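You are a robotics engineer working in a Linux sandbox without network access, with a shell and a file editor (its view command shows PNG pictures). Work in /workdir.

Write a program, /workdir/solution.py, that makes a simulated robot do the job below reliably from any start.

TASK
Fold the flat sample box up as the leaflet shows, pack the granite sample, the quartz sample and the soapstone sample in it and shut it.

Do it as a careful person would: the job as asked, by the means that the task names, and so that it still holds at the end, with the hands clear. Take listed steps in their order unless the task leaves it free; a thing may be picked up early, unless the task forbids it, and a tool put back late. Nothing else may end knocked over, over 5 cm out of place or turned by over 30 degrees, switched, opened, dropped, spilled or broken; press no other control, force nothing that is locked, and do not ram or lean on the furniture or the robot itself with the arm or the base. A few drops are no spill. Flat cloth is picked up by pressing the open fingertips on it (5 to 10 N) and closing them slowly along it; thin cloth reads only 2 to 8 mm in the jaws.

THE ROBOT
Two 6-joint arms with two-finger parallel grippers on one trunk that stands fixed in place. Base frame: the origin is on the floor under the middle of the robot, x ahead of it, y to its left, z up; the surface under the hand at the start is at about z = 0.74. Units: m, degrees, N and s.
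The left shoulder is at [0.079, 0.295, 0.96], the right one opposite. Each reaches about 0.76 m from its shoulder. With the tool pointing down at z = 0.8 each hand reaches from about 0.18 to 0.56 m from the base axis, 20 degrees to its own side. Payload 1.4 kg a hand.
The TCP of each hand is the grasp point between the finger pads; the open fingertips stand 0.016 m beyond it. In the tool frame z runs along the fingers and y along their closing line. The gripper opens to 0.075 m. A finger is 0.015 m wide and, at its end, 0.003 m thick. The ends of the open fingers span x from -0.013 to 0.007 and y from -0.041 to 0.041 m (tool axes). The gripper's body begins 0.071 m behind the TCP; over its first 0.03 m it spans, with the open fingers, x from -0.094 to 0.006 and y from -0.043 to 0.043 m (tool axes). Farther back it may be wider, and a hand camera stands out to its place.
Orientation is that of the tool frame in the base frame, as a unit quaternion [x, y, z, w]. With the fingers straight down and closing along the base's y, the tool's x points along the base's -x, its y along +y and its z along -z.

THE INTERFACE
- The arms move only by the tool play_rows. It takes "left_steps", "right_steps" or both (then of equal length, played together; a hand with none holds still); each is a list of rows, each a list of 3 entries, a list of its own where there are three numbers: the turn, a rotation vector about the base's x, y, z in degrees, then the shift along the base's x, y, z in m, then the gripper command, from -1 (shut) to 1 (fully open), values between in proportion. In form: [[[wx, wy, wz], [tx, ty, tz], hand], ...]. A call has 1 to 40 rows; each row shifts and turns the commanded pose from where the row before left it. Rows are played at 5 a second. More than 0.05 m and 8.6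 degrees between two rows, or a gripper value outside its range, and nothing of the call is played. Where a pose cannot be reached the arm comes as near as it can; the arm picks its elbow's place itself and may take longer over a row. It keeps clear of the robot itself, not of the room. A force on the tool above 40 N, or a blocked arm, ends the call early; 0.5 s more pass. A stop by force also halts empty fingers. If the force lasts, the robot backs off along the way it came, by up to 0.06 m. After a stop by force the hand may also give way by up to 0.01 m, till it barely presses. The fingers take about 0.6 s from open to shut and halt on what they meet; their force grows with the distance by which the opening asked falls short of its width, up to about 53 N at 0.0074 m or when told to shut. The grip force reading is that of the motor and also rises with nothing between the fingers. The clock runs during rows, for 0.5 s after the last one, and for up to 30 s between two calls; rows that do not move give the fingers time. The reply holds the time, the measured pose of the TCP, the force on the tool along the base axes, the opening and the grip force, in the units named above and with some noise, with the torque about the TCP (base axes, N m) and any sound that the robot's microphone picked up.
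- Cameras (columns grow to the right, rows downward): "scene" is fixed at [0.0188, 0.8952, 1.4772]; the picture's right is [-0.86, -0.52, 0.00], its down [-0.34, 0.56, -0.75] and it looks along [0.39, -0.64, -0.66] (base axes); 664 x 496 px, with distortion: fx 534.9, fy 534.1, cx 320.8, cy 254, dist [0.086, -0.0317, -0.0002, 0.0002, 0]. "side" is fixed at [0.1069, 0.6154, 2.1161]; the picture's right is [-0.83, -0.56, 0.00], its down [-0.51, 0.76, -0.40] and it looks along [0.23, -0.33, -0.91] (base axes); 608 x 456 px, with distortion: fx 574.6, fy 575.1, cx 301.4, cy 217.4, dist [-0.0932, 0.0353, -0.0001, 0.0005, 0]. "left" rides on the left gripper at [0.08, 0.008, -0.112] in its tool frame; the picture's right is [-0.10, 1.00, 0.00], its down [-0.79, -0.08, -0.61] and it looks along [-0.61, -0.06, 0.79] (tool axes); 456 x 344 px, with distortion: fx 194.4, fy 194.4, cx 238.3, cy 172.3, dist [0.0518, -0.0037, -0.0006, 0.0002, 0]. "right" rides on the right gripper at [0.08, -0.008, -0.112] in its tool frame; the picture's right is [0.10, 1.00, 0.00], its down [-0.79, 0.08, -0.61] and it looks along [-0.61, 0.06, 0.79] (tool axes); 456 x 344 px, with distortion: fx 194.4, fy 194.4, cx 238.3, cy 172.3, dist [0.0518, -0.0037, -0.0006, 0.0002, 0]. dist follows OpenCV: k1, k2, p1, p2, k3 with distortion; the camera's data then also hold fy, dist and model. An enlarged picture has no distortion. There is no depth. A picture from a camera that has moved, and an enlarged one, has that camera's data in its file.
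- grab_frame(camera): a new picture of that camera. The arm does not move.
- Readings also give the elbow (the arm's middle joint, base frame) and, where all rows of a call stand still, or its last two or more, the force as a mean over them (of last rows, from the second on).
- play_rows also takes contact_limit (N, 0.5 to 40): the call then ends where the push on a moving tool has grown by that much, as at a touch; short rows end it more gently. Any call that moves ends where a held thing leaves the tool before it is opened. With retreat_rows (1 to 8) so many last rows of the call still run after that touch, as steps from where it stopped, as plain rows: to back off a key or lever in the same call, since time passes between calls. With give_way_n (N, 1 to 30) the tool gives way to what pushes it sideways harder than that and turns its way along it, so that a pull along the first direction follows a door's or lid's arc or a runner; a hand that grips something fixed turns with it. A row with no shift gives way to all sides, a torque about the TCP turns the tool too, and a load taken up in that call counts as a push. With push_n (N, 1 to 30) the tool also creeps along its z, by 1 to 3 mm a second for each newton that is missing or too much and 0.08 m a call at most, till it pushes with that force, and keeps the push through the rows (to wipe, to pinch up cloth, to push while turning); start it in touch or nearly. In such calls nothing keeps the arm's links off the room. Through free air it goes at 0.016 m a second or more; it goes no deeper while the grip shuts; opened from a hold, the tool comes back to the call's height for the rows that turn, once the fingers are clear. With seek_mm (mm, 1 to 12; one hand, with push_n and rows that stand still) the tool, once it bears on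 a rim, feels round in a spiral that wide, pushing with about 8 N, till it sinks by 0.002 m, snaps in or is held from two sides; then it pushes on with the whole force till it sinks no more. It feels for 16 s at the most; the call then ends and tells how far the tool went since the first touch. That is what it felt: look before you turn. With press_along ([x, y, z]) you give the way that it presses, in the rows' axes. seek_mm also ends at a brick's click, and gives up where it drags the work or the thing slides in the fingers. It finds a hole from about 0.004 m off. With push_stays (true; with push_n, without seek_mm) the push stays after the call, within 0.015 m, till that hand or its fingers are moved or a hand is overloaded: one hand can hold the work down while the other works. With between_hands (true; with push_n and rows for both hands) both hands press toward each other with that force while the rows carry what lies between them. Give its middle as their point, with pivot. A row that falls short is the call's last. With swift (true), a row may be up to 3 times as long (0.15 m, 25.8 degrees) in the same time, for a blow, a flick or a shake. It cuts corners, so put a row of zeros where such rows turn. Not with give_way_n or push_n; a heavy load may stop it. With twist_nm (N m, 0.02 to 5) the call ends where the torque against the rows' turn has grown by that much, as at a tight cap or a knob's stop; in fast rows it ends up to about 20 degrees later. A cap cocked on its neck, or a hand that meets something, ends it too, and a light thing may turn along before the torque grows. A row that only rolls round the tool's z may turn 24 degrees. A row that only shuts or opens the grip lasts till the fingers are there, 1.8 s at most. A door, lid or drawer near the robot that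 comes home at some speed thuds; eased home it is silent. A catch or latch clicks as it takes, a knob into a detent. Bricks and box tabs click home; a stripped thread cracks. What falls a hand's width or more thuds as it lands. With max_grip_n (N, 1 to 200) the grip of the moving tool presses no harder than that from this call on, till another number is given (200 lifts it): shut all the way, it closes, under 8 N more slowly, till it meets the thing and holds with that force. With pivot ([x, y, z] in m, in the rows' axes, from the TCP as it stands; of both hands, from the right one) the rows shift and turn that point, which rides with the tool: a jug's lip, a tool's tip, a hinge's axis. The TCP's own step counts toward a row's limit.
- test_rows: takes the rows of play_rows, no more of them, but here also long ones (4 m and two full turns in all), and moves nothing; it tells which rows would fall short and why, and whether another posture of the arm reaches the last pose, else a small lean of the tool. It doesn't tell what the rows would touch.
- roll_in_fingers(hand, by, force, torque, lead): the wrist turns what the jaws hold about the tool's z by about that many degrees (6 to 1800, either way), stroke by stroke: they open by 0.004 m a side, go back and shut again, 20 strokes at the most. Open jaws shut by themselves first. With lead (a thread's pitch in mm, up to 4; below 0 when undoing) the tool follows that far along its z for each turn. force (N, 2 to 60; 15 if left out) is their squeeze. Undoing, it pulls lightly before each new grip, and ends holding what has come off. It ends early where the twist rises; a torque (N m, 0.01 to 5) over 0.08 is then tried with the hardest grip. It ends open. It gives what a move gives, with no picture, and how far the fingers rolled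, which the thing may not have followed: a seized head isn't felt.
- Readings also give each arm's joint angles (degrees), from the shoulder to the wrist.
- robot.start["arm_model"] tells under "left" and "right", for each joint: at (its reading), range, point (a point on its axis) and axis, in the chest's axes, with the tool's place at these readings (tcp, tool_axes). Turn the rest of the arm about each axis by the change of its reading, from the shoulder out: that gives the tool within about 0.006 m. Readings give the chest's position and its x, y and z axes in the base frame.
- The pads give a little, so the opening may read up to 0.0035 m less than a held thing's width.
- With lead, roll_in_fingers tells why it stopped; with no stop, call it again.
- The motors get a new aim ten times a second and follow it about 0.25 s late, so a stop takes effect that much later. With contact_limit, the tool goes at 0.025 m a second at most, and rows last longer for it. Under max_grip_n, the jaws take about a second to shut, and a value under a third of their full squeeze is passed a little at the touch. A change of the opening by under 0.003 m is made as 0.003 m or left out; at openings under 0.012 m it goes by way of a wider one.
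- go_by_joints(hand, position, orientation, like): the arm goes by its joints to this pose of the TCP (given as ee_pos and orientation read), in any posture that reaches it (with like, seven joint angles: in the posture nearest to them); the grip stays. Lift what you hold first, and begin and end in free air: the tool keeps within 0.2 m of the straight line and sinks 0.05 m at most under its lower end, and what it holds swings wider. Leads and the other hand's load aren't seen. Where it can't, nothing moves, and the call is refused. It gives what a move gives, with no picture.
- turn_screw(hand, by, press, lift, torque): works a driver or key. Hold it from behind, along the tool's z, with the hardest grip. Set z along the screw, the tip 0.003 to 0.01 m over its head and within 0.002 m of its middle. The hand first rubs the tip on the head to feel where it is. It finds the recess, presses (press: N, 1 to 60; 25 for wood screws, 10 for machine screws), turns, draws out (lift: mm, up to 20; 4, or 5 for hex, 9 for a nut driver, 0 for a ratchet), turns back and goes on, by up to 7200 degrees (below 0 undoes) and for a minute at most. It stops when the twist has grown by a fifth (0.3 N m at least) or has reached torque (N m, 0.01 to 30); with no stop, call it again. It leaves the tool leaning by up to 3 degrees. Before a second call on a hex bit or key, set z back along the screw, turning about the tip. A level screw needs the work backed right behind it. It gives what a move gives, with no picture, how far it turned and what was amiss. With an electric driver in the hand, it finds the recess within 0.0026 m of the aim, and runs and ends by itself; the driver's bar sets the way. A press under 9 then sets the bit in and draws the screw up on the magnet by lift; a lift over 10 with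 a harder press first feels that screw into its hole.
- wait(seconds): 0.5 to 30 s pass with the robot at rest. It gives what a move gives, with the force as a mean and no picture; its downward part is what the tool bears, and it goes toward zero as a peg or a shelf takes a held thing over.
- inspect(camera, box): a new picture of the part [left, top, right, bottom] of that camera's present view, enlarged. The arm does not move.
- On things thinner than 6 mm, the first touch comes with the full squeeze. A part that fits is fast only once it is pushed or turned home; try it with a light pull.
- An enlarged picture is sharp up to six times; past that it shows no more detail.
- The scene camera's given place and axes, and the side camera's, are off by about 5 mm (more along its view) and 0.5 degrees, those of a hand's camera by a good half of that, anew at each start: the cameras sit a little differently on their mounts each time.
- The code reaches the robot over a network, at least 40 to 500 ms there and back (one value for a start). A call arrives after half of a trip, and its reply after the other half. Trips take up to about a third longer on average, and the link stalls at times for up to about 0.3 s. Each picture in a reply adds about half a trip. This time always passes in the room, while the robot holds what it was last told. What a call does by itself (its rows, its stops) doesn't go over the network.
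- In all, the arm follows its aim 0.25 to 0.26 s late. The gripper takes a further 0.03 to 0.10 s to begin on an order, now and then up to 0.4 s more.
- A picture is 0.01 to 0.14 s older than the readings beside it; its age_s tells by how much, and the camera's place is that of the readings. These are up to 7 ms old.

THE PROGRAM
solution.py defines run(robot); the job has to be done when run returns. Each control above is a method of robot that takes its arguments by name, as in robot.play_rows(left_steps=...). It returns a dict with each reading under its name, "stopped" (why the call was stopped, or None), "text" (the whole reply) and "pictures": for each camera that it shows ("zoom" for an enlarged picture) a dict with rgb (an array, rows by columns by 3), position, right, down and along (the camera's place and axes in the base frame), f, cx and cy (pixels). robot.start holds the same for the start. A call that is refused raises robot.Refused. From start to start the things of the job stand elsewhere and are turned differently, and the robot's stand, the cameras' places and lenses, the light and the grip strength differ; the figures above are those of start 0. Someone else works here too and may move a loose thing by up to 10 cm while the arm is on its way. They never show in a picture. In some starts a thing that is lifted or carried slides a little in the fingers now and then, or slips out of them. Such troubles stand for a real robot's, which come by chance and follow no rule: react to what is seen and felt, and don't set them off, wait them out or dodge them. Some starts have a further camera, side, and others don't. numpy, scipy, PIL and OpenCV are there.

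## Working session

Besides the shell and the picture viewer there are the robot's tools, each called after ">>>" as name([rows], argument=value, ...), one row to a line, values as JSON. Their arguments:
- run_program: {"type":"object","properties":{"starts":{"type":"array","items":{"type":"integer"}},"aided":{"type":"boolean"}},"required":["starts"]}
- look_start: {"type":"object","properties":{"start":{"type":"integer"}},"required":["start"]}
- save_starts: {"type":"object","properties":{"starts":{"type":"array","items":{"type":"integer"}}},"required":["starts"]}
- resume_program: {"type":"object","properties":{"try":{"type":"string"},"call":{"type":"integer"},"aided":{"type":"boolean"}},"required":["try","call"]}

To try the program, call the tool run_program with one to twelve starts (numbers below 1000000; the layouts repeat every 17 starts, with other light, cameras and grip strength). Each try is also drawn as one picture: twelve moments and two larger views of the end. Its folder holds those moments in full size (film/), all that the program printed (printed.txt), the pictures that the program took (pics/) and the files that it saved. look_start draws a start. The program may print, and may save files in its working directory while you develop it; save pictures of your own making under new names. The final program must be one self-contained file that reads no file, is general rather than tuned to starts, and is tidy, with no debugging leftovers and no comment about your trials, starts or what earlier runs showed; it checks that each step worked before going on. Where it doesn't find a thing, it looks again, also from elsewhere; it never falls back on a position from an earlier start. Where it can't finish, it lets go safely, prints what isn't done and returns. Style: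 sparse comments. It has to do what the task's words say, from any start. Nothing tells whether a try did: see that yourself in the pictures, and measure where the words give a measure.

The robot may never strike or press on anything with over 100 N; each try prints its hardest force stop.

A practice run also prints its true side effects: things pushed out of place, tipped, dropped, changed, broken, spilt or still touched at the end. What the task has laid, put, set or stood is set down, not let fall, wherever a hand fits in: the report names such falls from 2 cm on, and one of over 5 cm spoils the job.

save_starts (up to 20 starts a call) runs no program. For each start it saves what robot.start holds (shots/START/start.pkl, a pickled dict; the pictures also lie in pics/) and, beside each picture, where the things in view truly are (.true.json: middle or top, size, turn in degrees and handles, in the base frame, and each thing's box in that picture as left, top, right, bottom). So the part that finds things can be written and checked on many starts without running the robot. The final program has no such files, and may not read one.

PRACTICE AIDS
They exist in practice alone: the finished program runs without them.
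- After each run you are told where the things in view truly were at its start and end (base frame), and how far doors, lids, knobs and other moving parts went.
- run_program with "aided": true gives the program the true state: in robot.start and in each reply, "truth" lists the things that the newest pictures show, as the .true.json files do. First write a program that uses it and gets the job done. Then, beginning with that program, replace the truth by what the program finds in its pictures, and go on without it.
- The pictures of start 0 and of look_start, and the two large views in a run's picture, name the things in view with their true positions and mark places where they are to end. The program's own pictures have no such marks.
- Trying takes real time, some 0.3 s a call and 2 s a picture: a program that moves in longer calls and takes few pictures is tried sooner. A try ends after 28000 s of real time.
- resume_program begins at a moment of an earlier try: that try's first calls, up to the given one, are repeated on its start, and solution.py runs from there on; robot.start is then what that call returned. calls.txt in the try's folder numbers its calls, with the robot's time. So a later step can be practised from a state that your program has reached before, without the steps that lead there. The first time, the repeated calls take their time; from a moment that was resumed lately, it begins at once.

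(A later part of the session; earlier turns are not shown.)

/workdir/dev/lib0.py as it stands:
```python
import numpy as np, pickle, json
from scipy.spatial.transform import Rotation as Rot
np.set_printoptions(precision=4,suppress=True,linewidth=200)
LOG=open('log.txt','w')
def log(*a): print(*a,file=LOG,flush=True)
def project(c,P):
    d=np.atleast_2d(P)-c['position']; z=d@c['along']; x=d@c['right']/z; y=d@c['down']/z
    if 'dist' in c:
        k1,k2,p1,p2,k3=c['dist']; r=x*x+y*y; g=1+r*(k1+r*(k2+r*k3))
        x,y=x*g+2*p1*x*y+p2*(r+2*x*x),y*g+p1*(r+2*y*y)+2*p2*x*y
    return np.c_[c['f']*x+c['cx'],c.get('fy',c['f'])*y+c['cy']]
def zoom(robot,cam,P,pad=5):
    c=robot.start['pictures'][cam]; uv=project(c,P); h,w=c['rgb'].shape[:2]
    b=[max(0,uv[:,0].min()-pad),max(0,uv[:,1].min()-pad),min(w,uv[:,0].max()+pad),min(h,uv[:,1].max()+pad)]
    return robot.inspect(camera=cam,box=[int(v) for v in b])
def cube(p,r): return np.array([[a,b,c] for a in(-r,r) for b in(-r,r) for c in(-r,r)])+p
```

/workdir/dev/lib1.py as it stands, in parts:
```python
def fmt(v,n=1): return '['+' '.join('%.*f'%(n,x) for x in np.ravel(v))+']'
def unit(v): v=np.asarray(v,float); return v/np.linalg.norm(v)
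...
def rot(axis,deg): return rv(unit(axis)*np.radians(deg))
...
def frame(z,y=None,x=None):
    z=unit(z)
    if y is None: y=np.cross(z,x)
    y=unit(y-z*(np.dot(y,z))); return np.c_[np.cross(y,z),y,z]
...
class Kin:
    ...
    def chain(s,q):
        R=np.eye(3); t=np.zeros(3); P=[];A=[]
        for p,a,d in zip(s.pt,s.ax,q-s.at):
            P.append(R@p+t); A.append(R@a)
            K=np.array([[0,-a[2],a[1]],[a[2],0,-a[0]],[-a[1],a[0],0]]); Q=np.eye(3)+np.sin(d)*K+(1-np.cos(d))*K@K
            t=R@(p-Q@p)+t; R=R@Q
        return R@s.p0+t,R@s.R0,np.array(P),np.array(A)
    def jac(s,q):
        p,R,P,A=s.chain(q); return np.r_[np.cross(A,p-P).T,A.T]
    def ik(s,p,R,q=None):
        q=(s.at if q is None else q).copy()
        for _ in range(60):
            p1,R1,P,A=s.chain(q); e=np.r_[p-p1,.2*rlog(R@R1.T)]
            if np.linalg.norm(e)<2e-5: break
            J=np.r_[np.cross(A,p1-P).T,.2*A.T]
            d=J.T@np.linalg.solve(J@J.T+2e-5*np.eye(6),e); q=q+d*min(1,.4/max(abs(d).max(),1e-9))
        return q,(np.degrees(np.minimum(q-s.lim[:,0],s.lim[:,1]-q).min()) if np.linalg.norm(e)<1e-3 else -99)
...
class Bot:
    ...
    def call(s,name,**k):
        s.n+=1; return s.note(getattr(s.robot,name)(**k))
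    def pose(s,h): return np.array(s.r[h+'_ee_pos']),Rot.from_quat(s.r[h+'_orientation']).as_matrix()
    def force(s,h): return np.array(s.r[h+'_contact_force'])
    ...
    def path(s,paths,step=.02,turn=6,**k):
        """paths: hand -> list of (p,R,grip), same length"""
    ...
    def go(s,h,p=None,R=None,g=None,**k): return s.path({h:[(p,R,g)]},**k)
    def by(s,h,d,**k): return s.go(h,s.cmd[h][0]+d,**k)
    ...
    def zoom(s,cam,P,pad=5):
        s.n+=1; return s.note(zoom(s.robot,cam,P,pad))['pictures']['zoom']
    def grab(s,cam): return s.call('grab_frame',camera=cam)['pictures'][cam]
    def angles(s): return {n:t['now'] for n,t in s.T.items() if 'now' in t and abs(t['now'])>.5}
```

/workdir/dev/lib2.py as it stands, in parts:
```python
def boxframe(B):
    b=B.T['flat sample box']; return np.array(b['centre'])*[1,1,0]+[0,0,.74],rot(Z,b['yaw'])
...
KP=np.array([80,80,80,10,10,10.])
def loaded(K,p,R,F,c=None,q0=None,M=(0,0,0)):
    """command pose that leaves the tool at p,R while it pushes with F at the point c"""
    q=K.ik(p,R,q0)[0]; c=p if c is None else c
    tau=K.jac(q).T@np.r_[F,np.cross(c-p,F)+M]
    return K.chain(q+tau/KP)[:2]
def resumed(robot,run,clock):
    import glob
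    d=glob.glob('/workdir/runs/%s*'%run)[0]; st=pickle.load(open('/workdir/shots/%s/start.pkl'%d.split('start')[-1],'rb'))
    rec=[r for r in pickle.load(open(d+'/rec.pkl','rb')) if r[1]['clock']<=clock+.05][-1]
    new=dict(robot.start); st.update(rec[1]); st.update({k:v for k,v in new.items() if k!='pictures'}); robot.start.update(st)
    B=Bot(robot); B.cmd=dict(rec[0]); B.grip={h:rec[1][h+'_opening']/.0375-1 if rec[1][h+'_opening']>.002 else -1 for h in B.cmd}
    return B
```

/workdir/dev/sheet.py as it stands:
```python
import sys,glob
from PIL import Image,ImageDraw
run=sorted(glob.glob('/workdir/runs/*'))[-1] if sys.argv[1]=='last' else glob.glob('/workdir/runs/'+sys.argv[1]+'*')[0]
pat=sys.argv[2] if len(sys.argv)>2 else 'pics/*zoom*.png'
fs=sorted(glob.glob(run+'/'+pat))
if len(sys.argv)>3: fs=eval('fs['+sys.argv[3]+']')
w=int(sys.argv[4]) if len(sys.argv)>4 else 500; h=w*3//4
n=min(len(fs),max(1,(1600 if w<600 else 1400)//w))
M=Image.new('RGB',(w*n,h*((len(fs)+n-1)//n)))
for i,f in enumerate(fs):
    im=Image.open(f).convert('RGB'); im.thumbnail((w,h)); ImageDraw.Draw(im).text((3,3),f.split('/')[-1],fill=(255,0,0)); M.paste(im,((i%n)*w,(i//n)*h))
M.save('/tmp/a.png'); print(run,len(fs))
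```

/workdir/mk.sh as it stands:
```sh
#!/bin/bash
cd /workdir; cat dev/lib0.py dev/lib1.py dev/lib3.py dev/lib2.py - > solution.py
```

View /tmp/a.png

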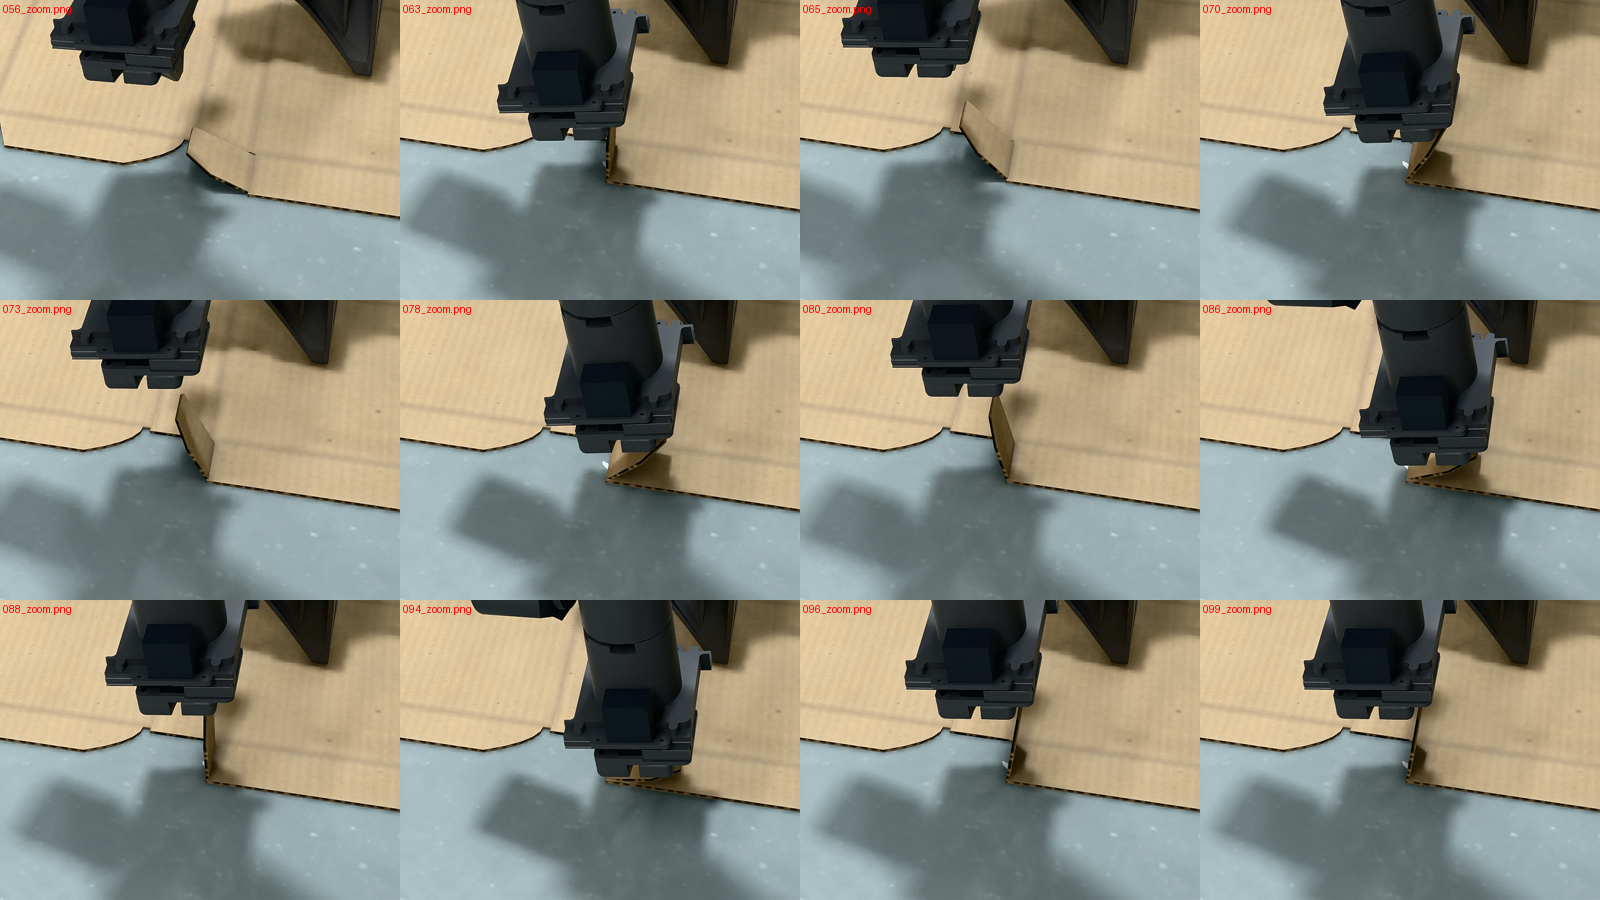

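```bash
cd /workdir; ./mk.sh <<'E'
def run(robot):
    B=resumed(robot,'015',54.6); K=Kin(robot.start,'left')
    B.grab('side'); B.grab('scene')
    o,Rb=boxframe(B); W=lambda u,v,z: o+Rb@[u,v,z]; U,V,_=Rb.T; log(o,Rb)
    Rt=lambda a: frame(-Z*np.cos(np.radians(a))-V*np.sin(np.radians(a)),-V)
    def at(O,a,w,F=None):
        p=O-Rt(a)@[0,-w/2,.016]
        return (p,Rt(a),-1) if F is None else (*loaded(K,p,Rt(a),F,O),-1)
    def tip(): p,R=B.pose('left'); return p+R@[0,0,.016]
    def look(t=''):
        B.zoom('scene',cube(W(-.11,0.09,0.02),.06)); log(t,'p',fmt((tip()-o)@Rb*1000),'F',fmt(B.force('left')@Rb),B.angles(),B.T['flat sample box']['centre'],B.T['flat sample box']['yaw'])
    H=W(-.113,.0786,.0015)
    for th,hold in ((70,0),(70,0),(70,0),(70,30),(70,30),(50,0)):
        B.go('left',*at(H+V*.07+Z*.07,10,0)); B.go('left',*at(H+V*.065+Z*.011,10,0))
        B.path({'left':[at(H+(V*np.cos(t)+Z*np.sin(t))*.036,10,0,(-V*np.sin(t)+Z*np.cos(t))*(2 if t>.7 else 0)) for t in np.radians(np.arange(20,th+1,5))]},step=.008)
        if hold: B.call('wait',seconds=hold)
        look(th); B.go('left',*at(tip()+V*.05+Z*.01,10,0),step=.003 if th==50 else .02); look('rel')
    # push it back down
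    for z in (.03,.02,.012,.004):
        B.go('left',*at(H+V*.0+Z*.07,10,0));B.go('left',*at(H+V*.035+Z*.07,10,0)); B.go('left',*at(H+V*.035+Z*(z-.004),10,0),step=.005); look('down'); B.go('left',*at(H+V*.035+Z*.07,10,0)); look('rel')
E
```

```text
(no output)
```

>>> resume_program(try="015_start12", call=46, aided=true)

```text
start 12: the program ran to its end; ended at 205 s after 64 calls; force stops 0; side effects: sample box is still touched; picture: runs/017_start12/film.png
truly, at the start (base frame, m): flat sample box middle [0.352, 0.138, 0.741], turned -81.0 degrees; granite sample middle [0.375, -0.08, 0.764], turned -4.0 degrees; flat sample box inside top [0.354, 0.138, 0.743], turned -81.0 degrees; quartz sample middle [0.453, -0.089, 0.764], turned -9.0 degrees; soapstone sample middle [0.53, -0.097, 0.764], turned -5.0 degrees; stone sample board middle [0.453, -0.089, 0.747], turned -6.0 degrees; flat sample box right front ear middle [0.268, 0.004, 0.741], turned to 0.0 degrees (shut 90.0, open 0.0); flat sample box right side middle [0.371, 0.021, 0.741], turned to 0.0 degrees (shut 90.0, open 0.0); flat sample box front wall middle [0.25, 0.121, 0.741], turned to -0.0 degrees (shut 90.0, open 0.0); flat sample box wall top middle [0.226, 0.117, 0.741], turned to -0.0 degrees (shut 90.0, open 0.0); flat sample box inner wall middle [0.202, 0.113, 0.741], turned to -0.0 degrees (shut 90.0, open 0.0); flat sample box left side middle [0.333, 0.254, 0.741], turned to 0.0 degrees (shut 90.0, open 0.0); flat sample box right back ear middle [0.473, 0.038, 0.741], turned to 0.0 degrees (shut 90.0, open 0.0); flat sample box left front ear middle [0.229, 0.237, 0.741], turned to 0.0 degrees (shut 90.0, open 0.0); flat sample box back wall middle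 [0.454, 0.154, 0.741], turned to -0.0 degrees (shut 90.0, open 0.0); flat sample box left back ear middle [0.435, 0.27, 0.741], turned to 0.0 degrees (shut 90.0, open 0.0)
truly, at the end (base frame, m): flat sample box middle [0.344, 0.131, 0.741], turned -75.0 degrees; granite sample middle [0.375, -0.081, 0.764], turned -4.0 degrees; flat sample box inside top [0.345, 0.132, 0.743], turned -75.0 degrees; quartz sample middle [0.453, -0.089, 0.764], turned -9.0 degrees; soapstone sample middle [0.53, -0.097, 0.764], turned -5.0 degrees; flat sample box left back ear middle [0.403, 0.269, 0.761], turned to 52.8 degrees (shut 90.0, open 0.0); flat sample box back wall middle [0.443, 0.158, 0.741], turned to 0.0 degrees (shut 90.0, open 0.0); flat sample box right side middle [0.374, 0.017, 0.742], turned to 0.0 degrees (shut 90.0, open 0.0); flat sample box front wall middle [0.244, 0.105, 0.742], turned to 0.0 degrees (shut 90.0, open 0.0); flat sample box left lid wing middle [0.513, 0.288, 0.742], turned to 0.0 degrees (shut 90.0, open 0.0); flat sample box left side middle [0.313, 0.245, 0.741], turned to 0.0 degrees (shut 90.0, open 0.0); flat sample box wall top middle [0.22, 0.098, 0.742], turned to -0.0 degrees (shut 90.0, open 0.0); flat sample box right back ear middle [0.473, 0.044, 0.742], turned to 0.1 degrees (shut 90.0, open 0.0); flat sample box right front ear middle [0.272, -0.01, 0.742], turned to 0.0 degrees (shut 90.0, open 0.0); flat sample box lid middle [0.538, 0.183, 0.741], turned to -0.0 degrees (shut 90.0, open 0.0); flat sample box inner wall middle [0.196, 0.092, 0.742], turned to -0.0 degrees (shut 90.0, open 0.0)
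truly, parts that move: flat sample box right front ear turns from 90 (shut) to 0 (open) degrees: 0 at the start, 0 to 0 on the way, 0 at the end; flat sample box right side turns from 90 (shut) to 0 (open) degrees: 0 at the start, 0 to 0 on the way, 0 at the end; flat sample box front wall turns from 90 (shut) to 0 (open) degrees: -0 at the start, -0 to -0 on the way, 0 at the end; flat sample box wall top turns from 90 (shut) to 0 (open) degrees: -0 at the start, -0 to -0 on the way, -0 at the end; flat sample box inner wall turns from 90 (shut) to 0 (open) degrees: -0 at the start, -0 to -0 on the way, -0 at the end; flat sample box left side turns from 90 (shut) to 0 (open) degrees: 0 at the start, 0 to 0 on the way, 0 at the end; flat sample box right back ear turns from 90 (shut) to 0 (open) degrees: 0 at the start, 0 to 0.1 on the way, 0.1 at the end; flat sample box left front ear turns from 90 (shut) to 0 (open) degrees: 0 at the start, 0 to 0 on the way, 0 at the end
```

```bash
cd /workdir; cat $(ls -d runs/* | tail -1)/log.txt
```

```text
[0.344 0.131 0.74 ] [[ 0.2588  0.9659  0.    ]
 [-0.9659  0.2588  0.    ]
 [ 0.      0.      1.    ]]
70 p [-115.8 84.0 33.1] F [-0.2 3.5 -1.0] {'left back ear': 85.5} [0.344, 0.131, 0.741] -75.0
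rel p [-114.4 134.6 47.6] F [-0.6 -5.5 0.1] {'left back ear': 42.9} [0.344, 0.131, 0.741] -75.0
70 p [-116.2 82.1 32.0] F [-0.4 4.6 -1.4] {'left back ear': 87.7} [0.344, 0.131, 0.741] -75.0
rel p [-116.1 132.5 44.1] F [-0.8 -4.4 1.0] {'left back ear': 46.2} [0.344, 0.131, 0.741] -75.0
70 p [-116.1 81.7 32.6] F [-0.7 4.3 -2.4] {'left back ear': 88.4} [0.344, 0.131, 0.741] -75.0
rel p [-115.3 132.3 45.1] F [0.2 0.5 -0.1] {'left back ear': 48.2} [0.344, 0.131, 0.741] -75.0
70 p [-116.6 80.5 33.0] F [0.0 3.5 -0.6] {'left back ear': 90.6} [0.344, 0.131, 0.741] -75.0
rel p [-115.3 131.5 45.3] F [0.2 -6.3 0.0] {'left back ear': 52.5} [0.344, 0.131, 0.741] -75.0
70 p [-116.7 80.0 33.1] F [0.9 2.6 -1.2] {'left back ear': 91.0} [0.344, 0.131, 0.741] -75.0
rel p [-115.0 131.1 45.0] F [-1.0 -5.3 1.0] {'left back ear': 52.8} [0.344, 0.131, 0.741] -75.0
50 p [-115.3 95.5 26.3] F [1.0 5.5 -2.2] {'left back ear': 72.1} [0.344, 0.131, 0.741] -75.0
rel p [-114.4 147.4 38.3] F [-0.4 -6.7 1.3] {'left back ear': 52.8} [0.344, 0.131, 0.741] -75.0
down p [-112.4 117.8 32.8] F [0.7 0.3 2.1] {'left back ear': 52.8} [0.344, 0.131, 0.741] -75.0
rel p [-113.1 112.8 65.0] F [-0.7 -0.0 -2.5] {'left back ear': 52.8} [0.344, 0.131, 0.741] -75.0
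down p [-111.9 118.3 23.4] F [0.2 -0.3 2.6] {'left back ear': 52.8} [0.344, 0.131, 0.741] -75.0
rel p [-113.3 111.3 65.5] F [-0.0 0.2 -2.6] {'left back ear': 52.8} [0.344, 0.131, 0.741] -75.0
down p [-112.4 118.2 15.6] F [0.1 0.2 1.6] {'left back ear': 52.8} [0.344, 0.131, 0.741] -75.0
rel p [-113.1 111.7 63.6] F [-0.1 -0.9 -2.7] {'left back ear': 52.8} [0.344, 0.131, 0.741] -75.0
down p [-112.2 118.3 6.8] F [-0.1 1.7 1.5] {'left back ear': 52.8} [0.344, 0.131, 0.741] -75.0
rel p [-113.9 111.9 64.9] F [0.5 -1.3 -2.5] {'left back ear': 52.8} [0.344, 0.131, 0.741] -75.0
```

```bash
cd /workdir; tail -3 runs/016_start12/calls.txt; ./mk.sh <<'E'
def run(robot):
    B=resumed(robot,'016',999); K=Kin(robot.start,'left'); KR=Kin(robot.start,'right')
    B.grab('side'); B.grab('scene')
    o,Rb=boxframe(B); W=lambda u,v,z: o+Rb@[u,v,z]; U,V,_=Rb.T
    def tip(): p,R=B.pose('left'); return p+R@[0,0,.016]
    def look(t=''):
        B.zoom('scene',cube(W(-.08,0.03,0.03),.08)); log(t,'p',fmt((tip()-o)@Rb*1000),'F',fmt(B.force('left')@Rb),'FR',fmt(B.force('right')@Rb),B.angles(),B.T['flat sample box']['centre'],B.T['flat sample box']['yaw']); return B.angles().get('left side',0)
    R0=rot(V,-35)@frame(-Z,-V); log(R0.T@Rb)
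    p0=W(-.121,.078,.032)
    B.by('left',Z*.04); B.go('left',p0+Z*.06,R0,.2); B.go('left',p0,R0); B.go('left',g=-1); look('pinched')
    p0,R0=B.pose('left'); H=W(-.0962,0,.0015); f=2; 
    for th in range(5,51,5):
        Q=rot(V,th); p=H+Q@(p0-H); t=unit(np.cross(V,p-H))
        for it in range(2):
            B.go('left',*loaded(K,p,Q@R0,t*f),step=.01); lag=(p-B.pose('left')[0])@t; f+=lag*300
        look('%d f %.1f lag %.1f'%(th,f,lag*1000))
    for k in (.6,.3,0): B.go('left',*loaded(K,p,Q@R0,t*f*k),step=.01)
    B.go('left',g=.2); B.by('left',Z*.06); look('rel')
E
```

```text
78 110.3 s inspect
79 131.3 s wait
80 131.6 s inspect
```

>>> resume_program(try="016_start12", call=78, aided=true)

```text
start 12: the program ran to its end; ended at 150 s after 43 calls; force stops 0; side effects: sample box is still touched; picture: runs/018_start12/film.png
truly, at the start (base frame, m): flat sample box middle [0.352, 0.138, 0.741], turned -81.0 degrees; granite sample middle [0.375, -0.08, 0.764], turned -4.0 degrees; flat sample box inside top [0.354, 0.138, 0.743], turned -81.0 degrees; quartz sample middle [0.453, -0.089, 0.764], turned -9.0 degrees; soapstone sample middle [0.53, -0.097, 0.764], turned -5.0 degrees; stone sample board middle [0.453, -0.089, 0.747], turned -6.0 degrees; flat sample box right front ear middle [0.268, 0.004, 0.741], turned to 0.0 degrees (shut 90.0, open 0.0); flat sample box right side middle [0.371, 0.021, 0.741], turned to 0.0 degrees (shut 90.0, open 0.0); flat sample box front wall middle [0.25, 0.121, 0.741], turned to -0.0 degrees (shut 90.0, open 0.0); flat sample box wall top middle [0.226, 0.117, 0.741], turned to -0.0 degrees (shut 90.0, open 0.0); flat sample box inner wall middle [0.202, 0.113, 0.741], turned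 to -0.0 degrees (shut 90.0, open 0.0); flat sample box left side middle [0.333, 0.254, 0.741], turned to 0.0 degrees (shut 90.0, open 0.0); flat sample box right back ear middle [0.473, 0.038, 0.741], turned to 0.0 degrees (shut 90.0, open 0.0); flat sample box left front ear middle [0.229, 0.237, 0.741], turned to 0.0 degrees (shut 90.0, open 0.0); flat sample box back wall middle [0.454, 0.154, 0.741], turned to -0.0 degrees (shut 90.0, open 0.0); flat sample box left back ear middle [0.435, 0.27, 0.741], turned to 0.0 degrees (shut 90.0, open 0.0)
truly, at the end (base frame, m): flat sample box middle [0.345, 0.132, 0.741], turned -76.0 degrees; granite sample middle [0.375, -0.081, 0.764], turned -4.0 degrees; flat sample box inside top [0.346, 0.132, 0.743], turned -76.0 degrees; quartz sample middle [0.453, -0.089, 0.764], turned -9.0 degrees; soapstone sample middle [0.53, -0.097, 0.764], turned -5.0 degrees; flat sample box left back ear middle [0.394, 0.256, 0.772], turned to 88.9 degrees (shut 90.0, open 0.0); flat sample box back wall middle [0.445, 0.157, 0.742], turned to 0.0 degrees (shut 90.0, open 0.0); flat sample box right side middle [0.373, 0.017, 0.742], turned to 0.0 degrees (shut 90.0, open 0.0); flat sample box left side middle [0.316, 0.245, 0.749], turned to 20.3 degrees (shut 90.0, open 0.0); flat sample box front wall middle [0.244, 0.107, 0.742], turned to 0.0 degrees (shut 90.0, open 0.0); flat sample box wall top middle [0.22, 0.101, 0.742], turned to -0.0 degrees (shut 90.0, open 0.0); flat sample box right back ear middle [0.473, 0.043, 0.742], turned to 0.1 degrees (shut 90.0, open 0.0); flat sample box right front ear middle [0.271, -0.008, 0.742], turned to 0.0 degrees (shut 90.0, open 0.0); flat sample box left lid wing middle [0.516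, 0.287, 0.742], turned to 0.0 degrees (shut 90.0, open 0.0); flat sample box inner wall middle [0.197, 0.095, 0.742], turned to -0.0 degrees (shut 90.0, open 0.0); flat sample box left front ear middle [0.214, 0.219, 0.749], turned to 0.0 degrees (shut 90.0, open 0.0)
truly, parts that move: flat sample box right front ear turns from 90 (shut) to 0 (open) degrees: 0 at the start, 0 to 0 on the way, 0 at the end; flat sample box right side turns from 90 (shut) to 0 (open) degrees: 0 at the start, 0 to 0 on the way, 0 at the end; flat sample box front wall turns from 90 (shut) to 0 (open) degrees: -0 at the start, -0 to 0.1 on the way, 0 at the end; flat sample box wall top turns from 90 (shut) to 0 (open) degrees: -0 at the start, -0 to -0 on the way, -0 at the end; flat sample box inner wall turns from 90 (shut) to 0 (open) degrees: -0 at the start, -0 to -0 on the way, -0 at the end; flat sample box left side turns from 90 (shut) to 0 (open) degrees: 0 at the start, -0.1 to 41.5 on the way, 20.3 at the end; flat sample box right back ear turns from 90 (shut) to 0 (open) degrees: 0 at the start, 0 to 0.1 on the way, 0.1 at the end; flat sample box left front ear turns from 90 (shut) to 0 (open) degrees: 0 at the start, 0 to 0 on the way, 0 at the end
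```

```bash
cd /workdir; cat $(ls -d runs/* | tail -1)/log.txt;  python3 dev/sheet.py last 'pics/*zoom*.png' '-12:' 400
```

```text
[[ 0.8192 -0.      0.5736]
 [ 0.     -1.     -0.    ]
 [ 0.5736  0.     -0.8192]]
pinched p [-113.2 80.5 19.7] F [1.0 -0.9 1.5] FR [0.5 1.5 11.0] {'left back ear': 90.2} [0.344, 0.132, 0.742] -76.0
5 f 1.7 lag -0.6 p [-110.2 80.4 21.2] F [-1.9 1.4 -2.5] FR [0.3 -0.2 12.1] {'left back ear': 89.4, 'left side': 3.0} [0.344, 0.132, 0.741] -76.0
10 f 1.1 lag -1.0 p [-108.1 81.2 22.3] F [-1.7 2.8 -0.8] FR [0.1 0.7 11.5] {'left back ear': 89.1, 'left side': 8.2} [0.344, 0.132, 0.741] -76.0
15 f 0.6 lag -0.9 p [-106.3 81.4 23.2] F [-2.4 1.0 -1.6] FR [-1.3 0.5 11.2] {'left back ear': 89.1, 'left side': 13.0} [0.344, 0.132, 0.741] -76.0
20 f 0.2 lag -0.6 p [-104.5 81.5 23.9] F [-2.3 -0.6 -0.6] FR [-0.1 0.0 11.2] {'left back ear': 89.1, 'left side': 17.8} [0.344, 0.132, 0.741] -76.0
25 f -0.4 lag -1.1 p [-102.2 81.5 24.7] F [-1.2 -1.5 -0.9] FR [-0.0 0.2 11.9] {'left back ear': 89.3, 'left side': 23.0} [0.344, 0.132, 0.741] -76.0
30 f -0.8 lag -0.7 p [-100.4 81.5 25.2] F [-0.3 -1.0 -1.0] FR [0.2 0.0 12.4] {'left back ear': 89.0, 'left side': 27.7} [0.344, 0.132, 0.741] -76.0
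35 f -1.4 lag -1.0 p [-98.1 81.1 25.1] F [-0.2 -3.3 -1.7] FR [-0.4 0.1 12.0] {'left back ear': 89.1, 'left side': 33.2} [0.344, 0.132, 0.741] -76.0
40 f -1.6 lag -0.3 p [-96.7 81.0 25.4] F [-1.0 -3.2 -0.9] FR [-0.2 0.1 11.7] {'left back ear': 89.2, 'left side': 37.9} [0.345, 0.132, 0.741] -76.0
45 f -1.5 lag 0.1 p [-94.6 80.7 25.4] F [-1.7 -3.2 -0.6] FR [0.7 0.2 11.6] {'left back ear': 89.0, 'left side': 41.4} [0.345, 0.132, 0.741] -76.0
STOP None [('left hand out of reach, approached as far as the arm can', 'row 1 (row 1: the arm would meet the other arm; short by 0.003 m and 5.0 degrees)')]
STOP None [('left hand out of reach, approached as far as the arm can', 'row 1 (row 1: the arm would meet the other arm; short by 0.001 m and 4.0 degrees)')]
50 f 0.7 lag 3.7 p [-94.7 80.9 25.4] F [-0.0 -2.1 -0.8] FR [-0.4 0.0 12.1] {'left back ear': 89.0, 'left side': 41.5} [0.345, 0.132, 0.741] -76.0
STOP None [('left hand out of reach, approached as far as the arm can', 'row 1 (row 1: the arm would meet the other arm; short by 0.003 m and 4.0 degrees)')]
STOP None [('left hand out of reach, approached as far as the arm can', 'row 1 (row 1: the arm would meet the other arm; short by 0.002 m and 4.0 degrees)')]
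STOP None [('left hand out of reach, approached as far as the arm can', 'row 1 (row 1: the arm would meet the other arm; short by 0.002 m and 4.0 degrees)')]
rel p [-105.0 76.3 78.1] F [0.4 -0.3 -1.7] FR [0.1 -0.3 12.2] {'left back ear': 88.9, 'left side': 20.3} [0.345, 0.132, 0.741] -76.0
/workdir/runs/018_start12 12
```

View /tmp/a.png

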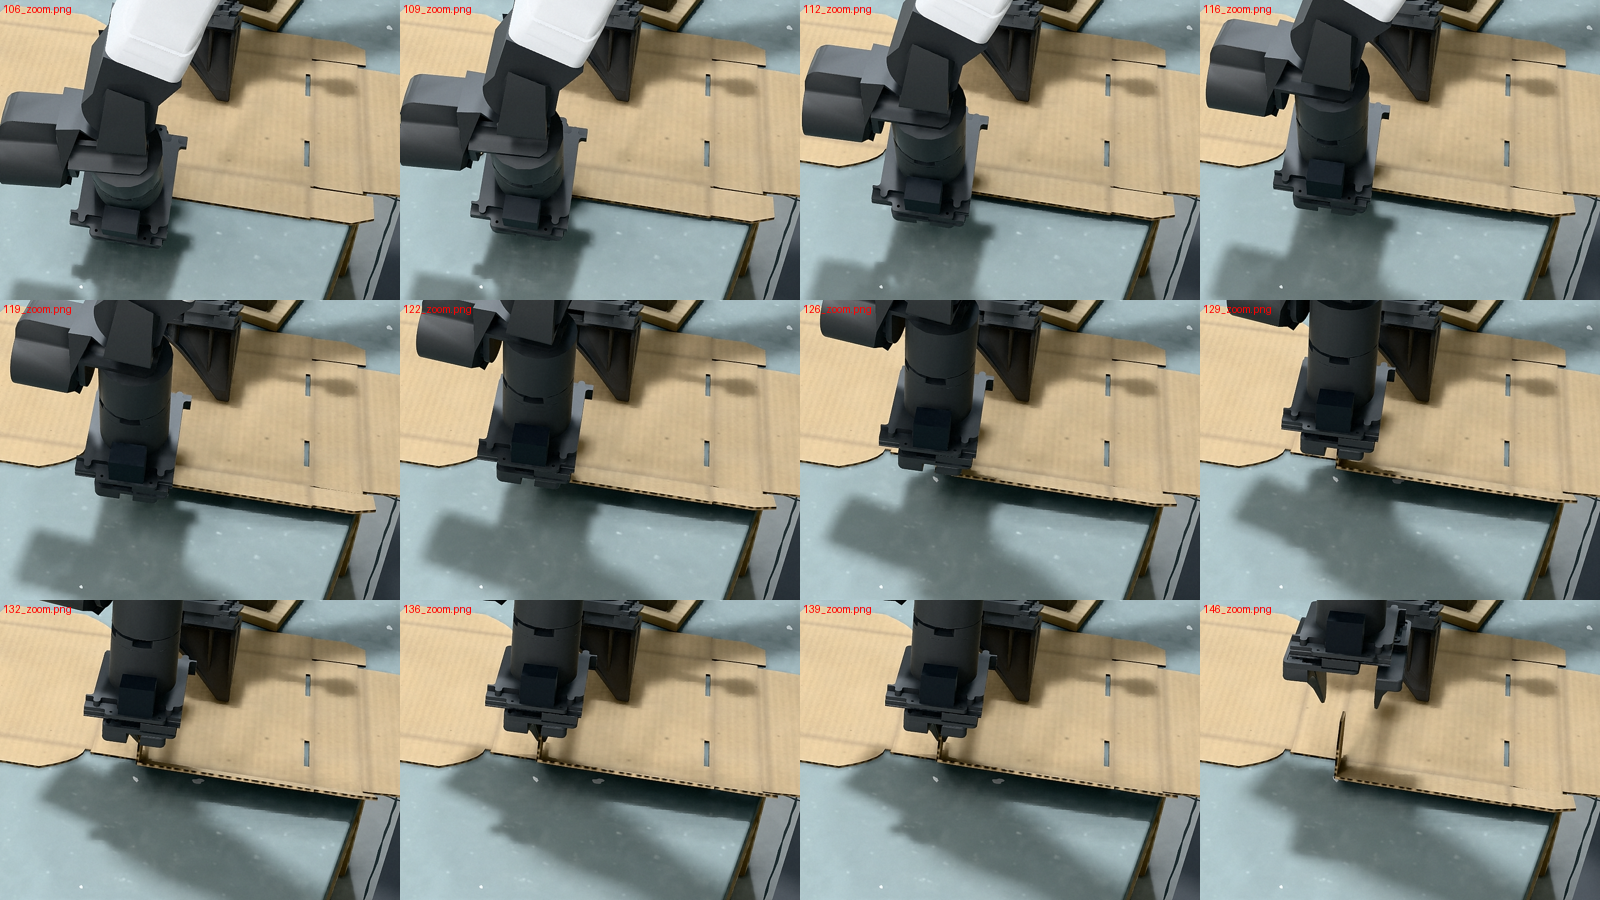

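```bash
cd /workdir; cat > /tmp/t.py <<'E'
import os; os.chdir('/tmp')
for f in('lib0','lib1','lib3','lib2'): exec(open('/workdir/dev/%s.py'%f).read())
st=pickle.load(open('/workdir/shots/12/start.pkl','rb')); K=Kin(st,'left')
o=np.array([.344,.132,.74]); Rb=rot(Z,-76); H=o+Rb@[-.0962,0,.0015]; V=Rb[:,1]
for c,r in pickle.load(open('/workdir/runs/018_start12/rec.pkl','rb')):
    q=np.radians(np.array(r['left_joint angles'])[[0,1,3,4,5,6]]); p=np.array(r['left_ee_pos']); R=Rot.from_quat(r['left_orientation']).as_matrix()
    q=K.ik(p,R,q)[0]; qc=K.ik(*c['left'],q)[0]; w=np.linalg.solve(K.jac(q).T,KP*(qc-q))
    F=np.array(r['left_contact_force']); M=np.array(r['left_moment'])
    print(r['clock'],fmt(np.degrees(qc-q)),'F',fmt(w[:3]@Rb),'Mh %.2f'%((np.cross(p-H,w[:3])+w[3:])@V),'read %.2f'%((np.cross(p-H,F)+M)@V),fmt(F@Rb))
E
python3 /tmp/t.py
```

```text
112.6 [-0.1 -0.9 -0.1 0.4 -0.1 -0.2] F [-1.1 -3.5 2.8] Mh -0.17 read -0.07 [0.0 -1.0 -2.4]
114.9 [-0.1 0.2 0.9 -0.5 -0.8 -0.1] F [0.8 -5.1 -2.2] Mh -0.28 read 0.18 [1.1 0.8 0.5]
116.3 [-0.0 0.4 0.8 -0.6 -0.8 -0.1] F [1.0 -4.0 -2.2] Mh -0.29 read 0.09 [0.2 0.5 1.8]
117.7 [0.1 0.1 0.6 -0.7 -0.4 0.0] F [1.6 -4.3 -0.7] Mh 0.10 read 0.28 [1.0 -0.9 1.5]
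119.4 [1.0 -1.5 0.7 -0.5 0.1 0.9] F [7.0 -9.1 6.6] Mh 2.09 read -0.27 [-3.2 2.2 -3.0]
120.4 [0.9 -1.3 0.4 -0.1 0.1 0.6] F [5.7 -6.3 5.9] Mh 1.77 read -0.20 [-1.9 1.4 -2.5]
121.9 [0.8 -1.2 0.6 -0.4 0.1 0.3] F [4.7 -7.9 4.8] Mh 1.41 read -0.19 [-2.5 2.3 -0.9]
122.9 [0.7 -1.2 0.6 -0.4 0.4 0.3] F [4.4 -7.9 4.8] Mh 1.41 read -0.24 [-1.8 2.8 -0.8]
124.4 [1.0 -1.1 0.3 0.0 1.1 0.6] F [4.9 -5.9 4.6] Mh 1.56 read -0.33 [-2.2 -0.8 -1.9]
125.4 [0.8 -1.0 0.3 0.1 1.1 0.3] F [4.0 -5.7 4.3] Mh 1.39 read -0.35 [-2.5 0.9 -1.6]
126.8 [1.0 -0.9 0.1 0.3 1.7 0.5] F [4.5 -4.4 4.0] Mh 1.51 read -0.36 [-2.0 0.8 -1.6]
127.9 [0.9 -0.8 0.0 0.5 1.8 0.4] F [4.2 -3.7 3.9] Mh 1.48 read -0.35 [-2.3 -0.7 -0.6]
129.3 [0.9 -0.5 -0.4 1.2 2.0 0.5] F [4.4 0.7 3.1] Mh 1.53 read -0.33 [-1.6 -2.3 0.0]
130.3 [0.6 -0.4 -0.3 1.0 1.8 0.2] F [2.9 0.3 2.6] Mh 1.13 read -0.36 [-1.2 -1.6 -0.9]
131.8 [0.9 -0.3 -0.3 1.1 2.5 0.3] F [4.1 0.1 2.3] Mh 1.48 read -0.30 [0.2 -0.5 -0.6]
132.8 [0.8 -0.3 -0.2 1.1 2.5 0.3] F [3.5 -0.3 2.3] Mh 1.33 read -0.35 [-0.2 -1.0 -1.0]
134.3 [0.5 -0.2 -0.4 1.4 2.4 0.2] F [2.7 1.6 2.0] Mh 1.17 read -0.30 [0.4 -0.5 -0.2]
135.3 [0.3 -0.2 -0.2 1.3 2.6 0.1] F [1.7 0.3 1.8] Mh 0.94 read -0.35 [-0.1 -3.3 -1.7]
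136.8 [0.5 0.2 -0.6 1.9 3.0 0.3] F [4.1 4.4 1.5] Mh 1.64 read -0.31 [-0.1 -3.9 0.0]
137.8 [0.5 0.2 -0.6 2.0 2.9 0.3] F [3.9 4.8 1.4] Mh 1.59 read -0.39 [-0.9 -3.2 -0.9]
139.2 [1.3 0.7 -1.5 3.3 4.5 1.2] F [11.0 11.3 1.6] Mh 3.65 read -0.34 [0.0 -3.3 -0.1]
140.2 [1.2 0.8 -1.6 3.3 4.4 1.2] F [11.0 11.8 1.6] Mh 3.66 read -0.41 [-1.6 -3.2 -0.6]
147.6 [-0.1 -0.1 0.5 -1.4 -2.4 -0.1] F [-2.0 -3.9 -1.3] Mh -1.04 read -0.10 [-0.2 -0.6 0.3]
149.0 [0.0 -1.1 -0.1 -0.9 -2.4 0.1] F [-1.6 -4.3 2.7] Mh -0.93 read -0.06 [0.4 -0.3 -1.7]
```

```bash
cd /workdir; cat > dev/env.py <<'E'
import os; os.chdir('/tmp')
for f in('lib0','lib1','lib3','lib2'): exec(open('/workdir/dev/%s.py'%f).read())
def start(i): return pickle.load(open('/workdir/shots/%d/start.pkl'%i,'rb'))
def truth(i):
    T={}
    for c in('scene','side','left','right'):
        f='/workdir/shots/%d/pics/000_%s.true.json'%(i,c)
        if os.path.exists(f):
            for t in json.load(open(f))['things']: T[t['name']]=t
    return T
E
cat > /tmp/t.py <<'E'
exec(open('/workdir/dev/env.py').read())
ims=[]
for i in range(17):
    st=start(i); c=st['pictures']['side']; s=.004
    xs=np.arange(1.0,-.1,-s); ys=np.arange(.8,-.5,-s); G=np.stack(np.meshgrid(xs,ys,indexing='ij'),-1)
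    uv=project(c,np.c_[G.reshape(-1,2),np.full(G.size//2,.74)]).reshape(len(xs),len(ys),2).astype(np.float32)
    im=cv2.remap(c['rgb'],uv[...,0],uv[...,1],cv2.INTER_LINEAR)
    for x in np.arange(0,1,.2):
        for y in np.arange(-.4,.8,.2): cv2.circle(im,(int((.8-y)/s),int((1-x)/s)),2 if abs(y)>.01 else 3,(255,0,0) if abs(x-.4)>.01 else (0,0,255),-1)
    cv2.putText(im,str(i),(5,20),0,.7,(255,255,0),2); ims.append(im)
ims+= [ims[0]*0]*3
cv2.imwrite('/tmp/a.png',np.vstack([np.hstack(ims[i:i+5]) for i in range(0,20,5)])[...,::-1])
E
python3 /tmp/t.py
```

```text
(no output)
```

View /tmp/a.png

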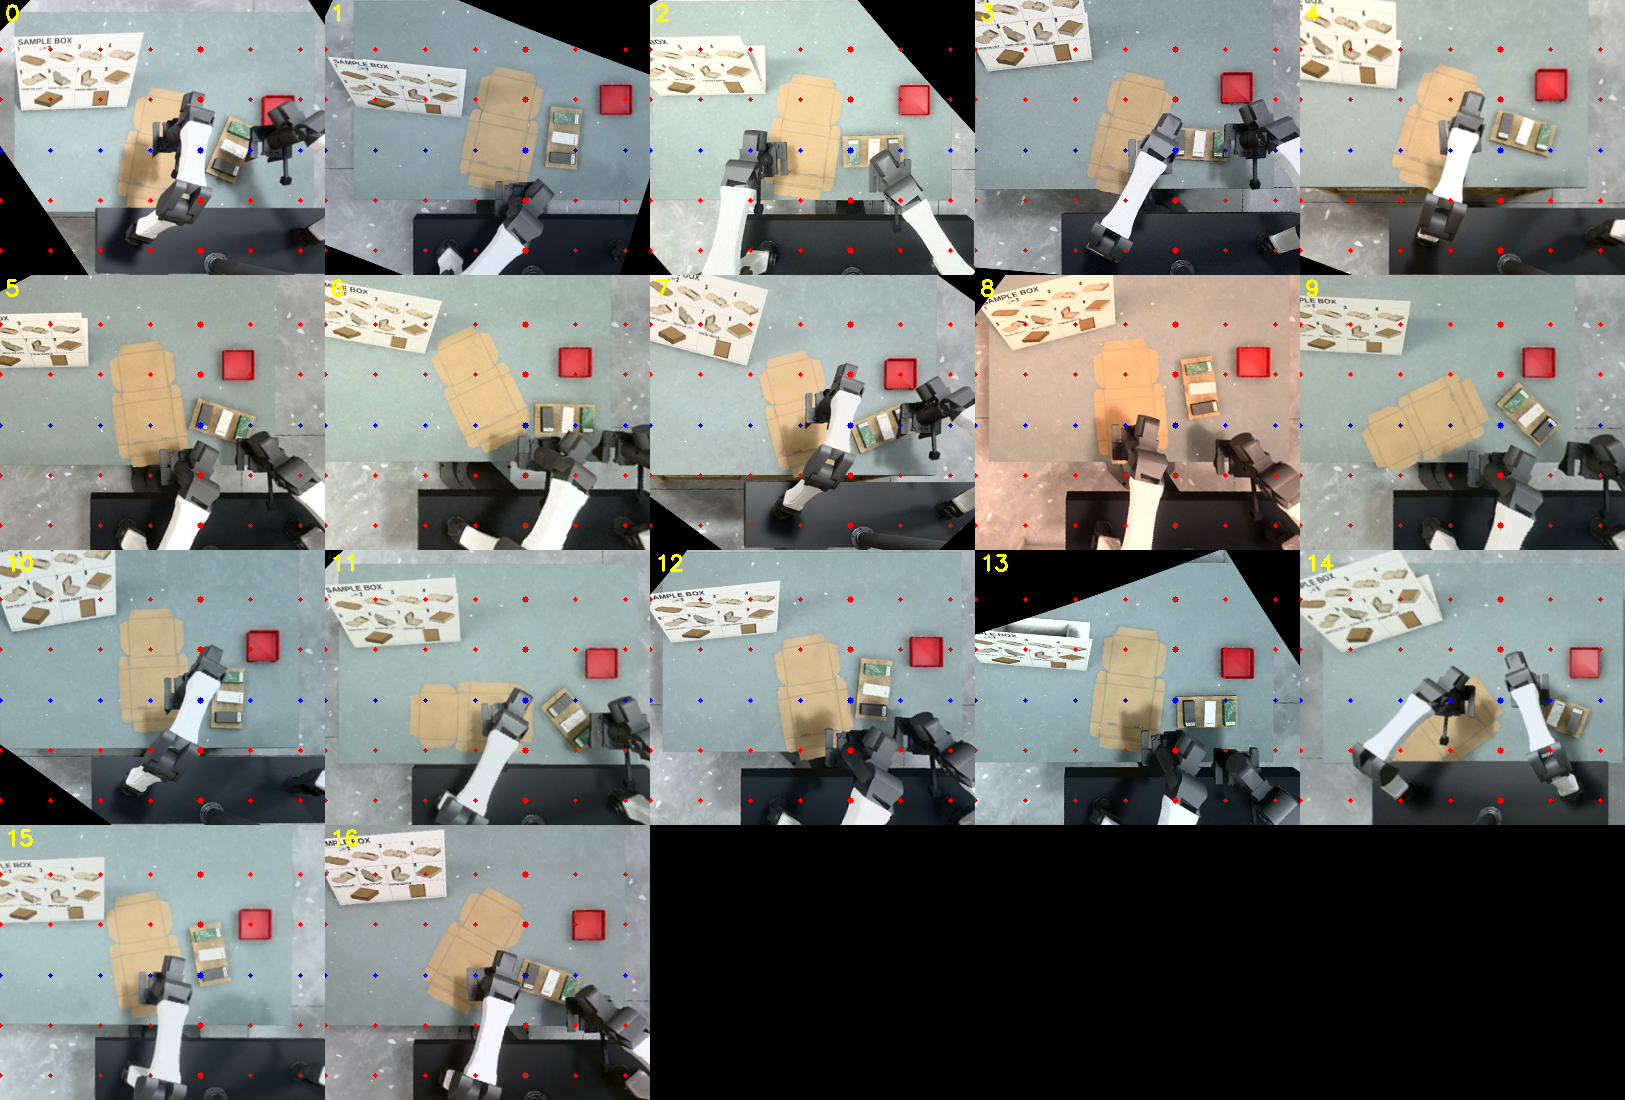

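```bash
cd /workdir; cat > /tmp/t.py <<'E'
exec(open('/workdir/dev/env.py').read())
for i in (12,3):
  st=start(i); print(st['chest position'],st['chest axes'])
  for h in('left','right'):
    K=Kin(st,h); p,R,P,A=K.chain(np.radians([0,0,90,0,90,0]))
    print(h,fmt(np.degrees(K.lim),0)); print(' P',fmt(P*1000)); print(' A',fmt(A,3)); print(' tcp',fmt(p*1000),fmt(R,3))
for i in range(17):
  st=start(i); print(i,st['chest position'],st['chest axes'][0],st['left_ee_pos'],st['right_ee_pos'],st['left_orientation'])
E
python3 /tmp/t.py
```

```text
[-0.0, 0.0, 0.9601] [[1.0, -0.0004, 0.0], [0.0004, 1.0, 0.0], [0.0, 0.0, 1.0]]
left [-148 173 -88 118 2 175 -88 88 2 178 -118 118]
 P [60.1 300.0 919.2 80.1 300.0 960.1 80.1 300.0 1224.1 325.2 299.9 1284.2 399.2 299.8 1323.6 434.5 299.8 1284.1]
 A [0.000 0.000 -1.000 0.000 1.000 0.000 0.000 1.000 -0.000 0.000 1.000 0.000 -0.000 0.000 1.000 -1.000 0.000 -0.000]
 tcp [565.5 299.8 1240.2] [0.000 0.000 1.000 0.000 1.000 -0.000 -1.000 0.000 0.000]
right [-148 173 -88 118 2 175 -88 88 2 178 -118 118]
 P [59.9 -300.0 919.2 79.9 -300.1 960.1 79.9 -300.0 1224.1 324.9 -300.1 1284.1 398.8 -300.2 1323.6 434.2 -300.2 1284.1]
 A [0.000 0.000 1.000 0.000 1.000 0.000 0.000 1.000 -0.000 0.000 1.000 0.000 0.000 0.000 -1.000 1.000 -0.000 0.000]
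 tcp [565.2 -300.2 1240.1] [0.000 0.000 1.000 0.000 1.000 -0.000 -1.000 0.000 0.000]
[0.0, -0.0001, 0.9599] [[1.0, -0.0004, 0.0], [0.0004, 1.0, 0.0], [0.0, 0.0, 1.0]]
left [-148 173 -88 118 2 175 -88 88 2 178 -118 118]
 P [60.1 299.9 919.0 80.1 299.9 959.9 80.1 299.8 1223.9 325.1 299.7 1283.9 399.1 299.7 1323.4 434.4 299.7 1283.9]
 A [0.000 0.000 -1.000 0.000 1.000 0.000 0.000 1.000 -0.000 0.000 1.000 -0.000 0.000 -0.000 1.000 -1.000 0.000 0.000]
 tcp [565.5 299.6 1239.9] [-0.000 0.000 1.000 0.000 1.000 -0.000 -1.000 0.000 -0.000]
right [-148 173 -88 118 2 175 -88 88 2 178 -118 118]
 P [59.9 -300.1 919.0 79.8 -300.1 959.9 79.9 -300.1 1224.0 324.9 -300.2 1284.0 398.9 -300.3 1323.4 434.2 -300.3 1283.9]
 A [0.000 0.000 1.000 0.000 1.000 0.000 0.000 1.000 0.000 0.000 1.000 0.000 0.000 0.000 -1.000 1.000 -0.000 0.000]
 tcp [565.2 -300.4 1240.0] [0.000 0.000 1.000 -0.000 1.000 -0.000 -1.000 -0.000 0.000]
0 [-0.0001, -0.0, 0.9601] [1.0, -0.0004, 0.0] [0.3336, 0.2143, 0.9524] [0.3202, -0.0963, 0.9531] [0.002, 1.0, 0.002, 0.005]
1 [-0.0001, 0.0, 0.96] [1.0, -0.0004, 0.0] [0.2585, 0.0845, 1.0147] [0.3191, -0.5302, 0.9527] [0.003, 1.0, -0.003, -0.002]
2 [-0.0001, -0.0001, 0.9601] [1.0, -0.0004, 0.0] [0.3629, 0.2604, 0.9523] [0.3142, -0.1095, 0.9534] [0.002, 1.0, -0.004, 0.0]
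3 [0.0, -0.0001, 0.9599] [1.0, -0.0004, 0.0] [0.3062, 0.1301, 1.0053] [0.36, -0.1604, 0.9532] [0.002, 1.0, -0.005, 0.0]
4 [-0.0001, 0.0, 0.9601] [1.0, -0.0004, 0.0] [0.3387, 0.2041, 0.9583] [0.2918, -0.4216, 0.9523] [0.003, 1.0, -0.006, 0.004]
5 [-0.0, -0.0001, 0.96] [1.0, -0.0004, 0.0] [0.2975, 0.1504, 1.0049] [0.32, -0.0964, 0.953] [0.002, 1.0, -0.004, 0.0]
6 [0.0001, -0.0, 0.9601] [1.0, -0.0004, 0.0] [0.3236, 0.0789, 0.9541] [0.3457, -0.1826, 0.9533] [0.003, 1.0, -0.005, 0.001]
7 [-0.0001, -0.0002, 0.96] [1.0, -0.0004, 0.0] [0.345, 0.1919, 0.9534] [0.311, -0.1162, 0.9532] [0.001, 1.0, -0.003, 0.003]
8 [-0.0002, 0.0, 0.9597] [1.0, 0.0, 0.0] [0.3759, 0.2178, 0.9532] [0.3251, -0.075, 0.9544] [0.0, 1.0, -0.002, 0.006]
9 [-0.0001, 0.0001, 0.9601] [1.0, -0.0004, 0.0] [0.2895, 0.1656, 0.9989] [0.3067, -0.1294, 0.9773] [0.001, 1.0, -0.005, 0.001]
10 [0.0001, 0.0, 0.96] [1.0, 0.0, 0.0] [0.3051, 0.134, 0.9538] [0.2758, -0.4435, 1.0111] [0.002, 1.0, -0.006, 0.002]
11 [-0.0, 0.0001, 0.96] [1.0, -0.0004, 0.0] [0.3103, 0.1213, 0.954] [0.2847, -0.1731, 1.0243] [0.002, 1.0, -0.004, 0.002]
12 [-0.0, 0.0, 0.9601] [1.0, -0.0004, 0.0] [0.3091, 0.1244, 1.0014] [0.3225, -0.0906, 0.9536] [0.002, 1.0, -0.005, 0.001]
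13 [-0.0002, 0.0001, 0.9599] [1.0, -0.0004, 0.0] [0.3058, 0.1323, 0.9533] [0.2613, -0.0753, 0.9814] [0.002, 1.0, -0.004, 0.0]
14 [-0.0001, 0.0, 0.9602] [1.0, -0.0004, 0.0] [0.3255, 0.076, 0.9547] [0.358, -0.1663, 0.9542] [0.003, 1.0, 0.0, 0.004]
15 [-0.0, -0.0001, 0.96] [1.0, -0.0004, 0.0] [0.319, 0.2323, 0.9524] [0.2849, -0.4259, 0.9861] [0.001, 1.0, -0.002, 0.003]
16 [0.0002, 0.0001, 0.96] [1.0, -0.0004, 0.0] [0.3478, 0.1867, 0.9532] [0.2603, -0.0859, 1.0014] [0.001, 1.0, -0.002, 0.003]
```

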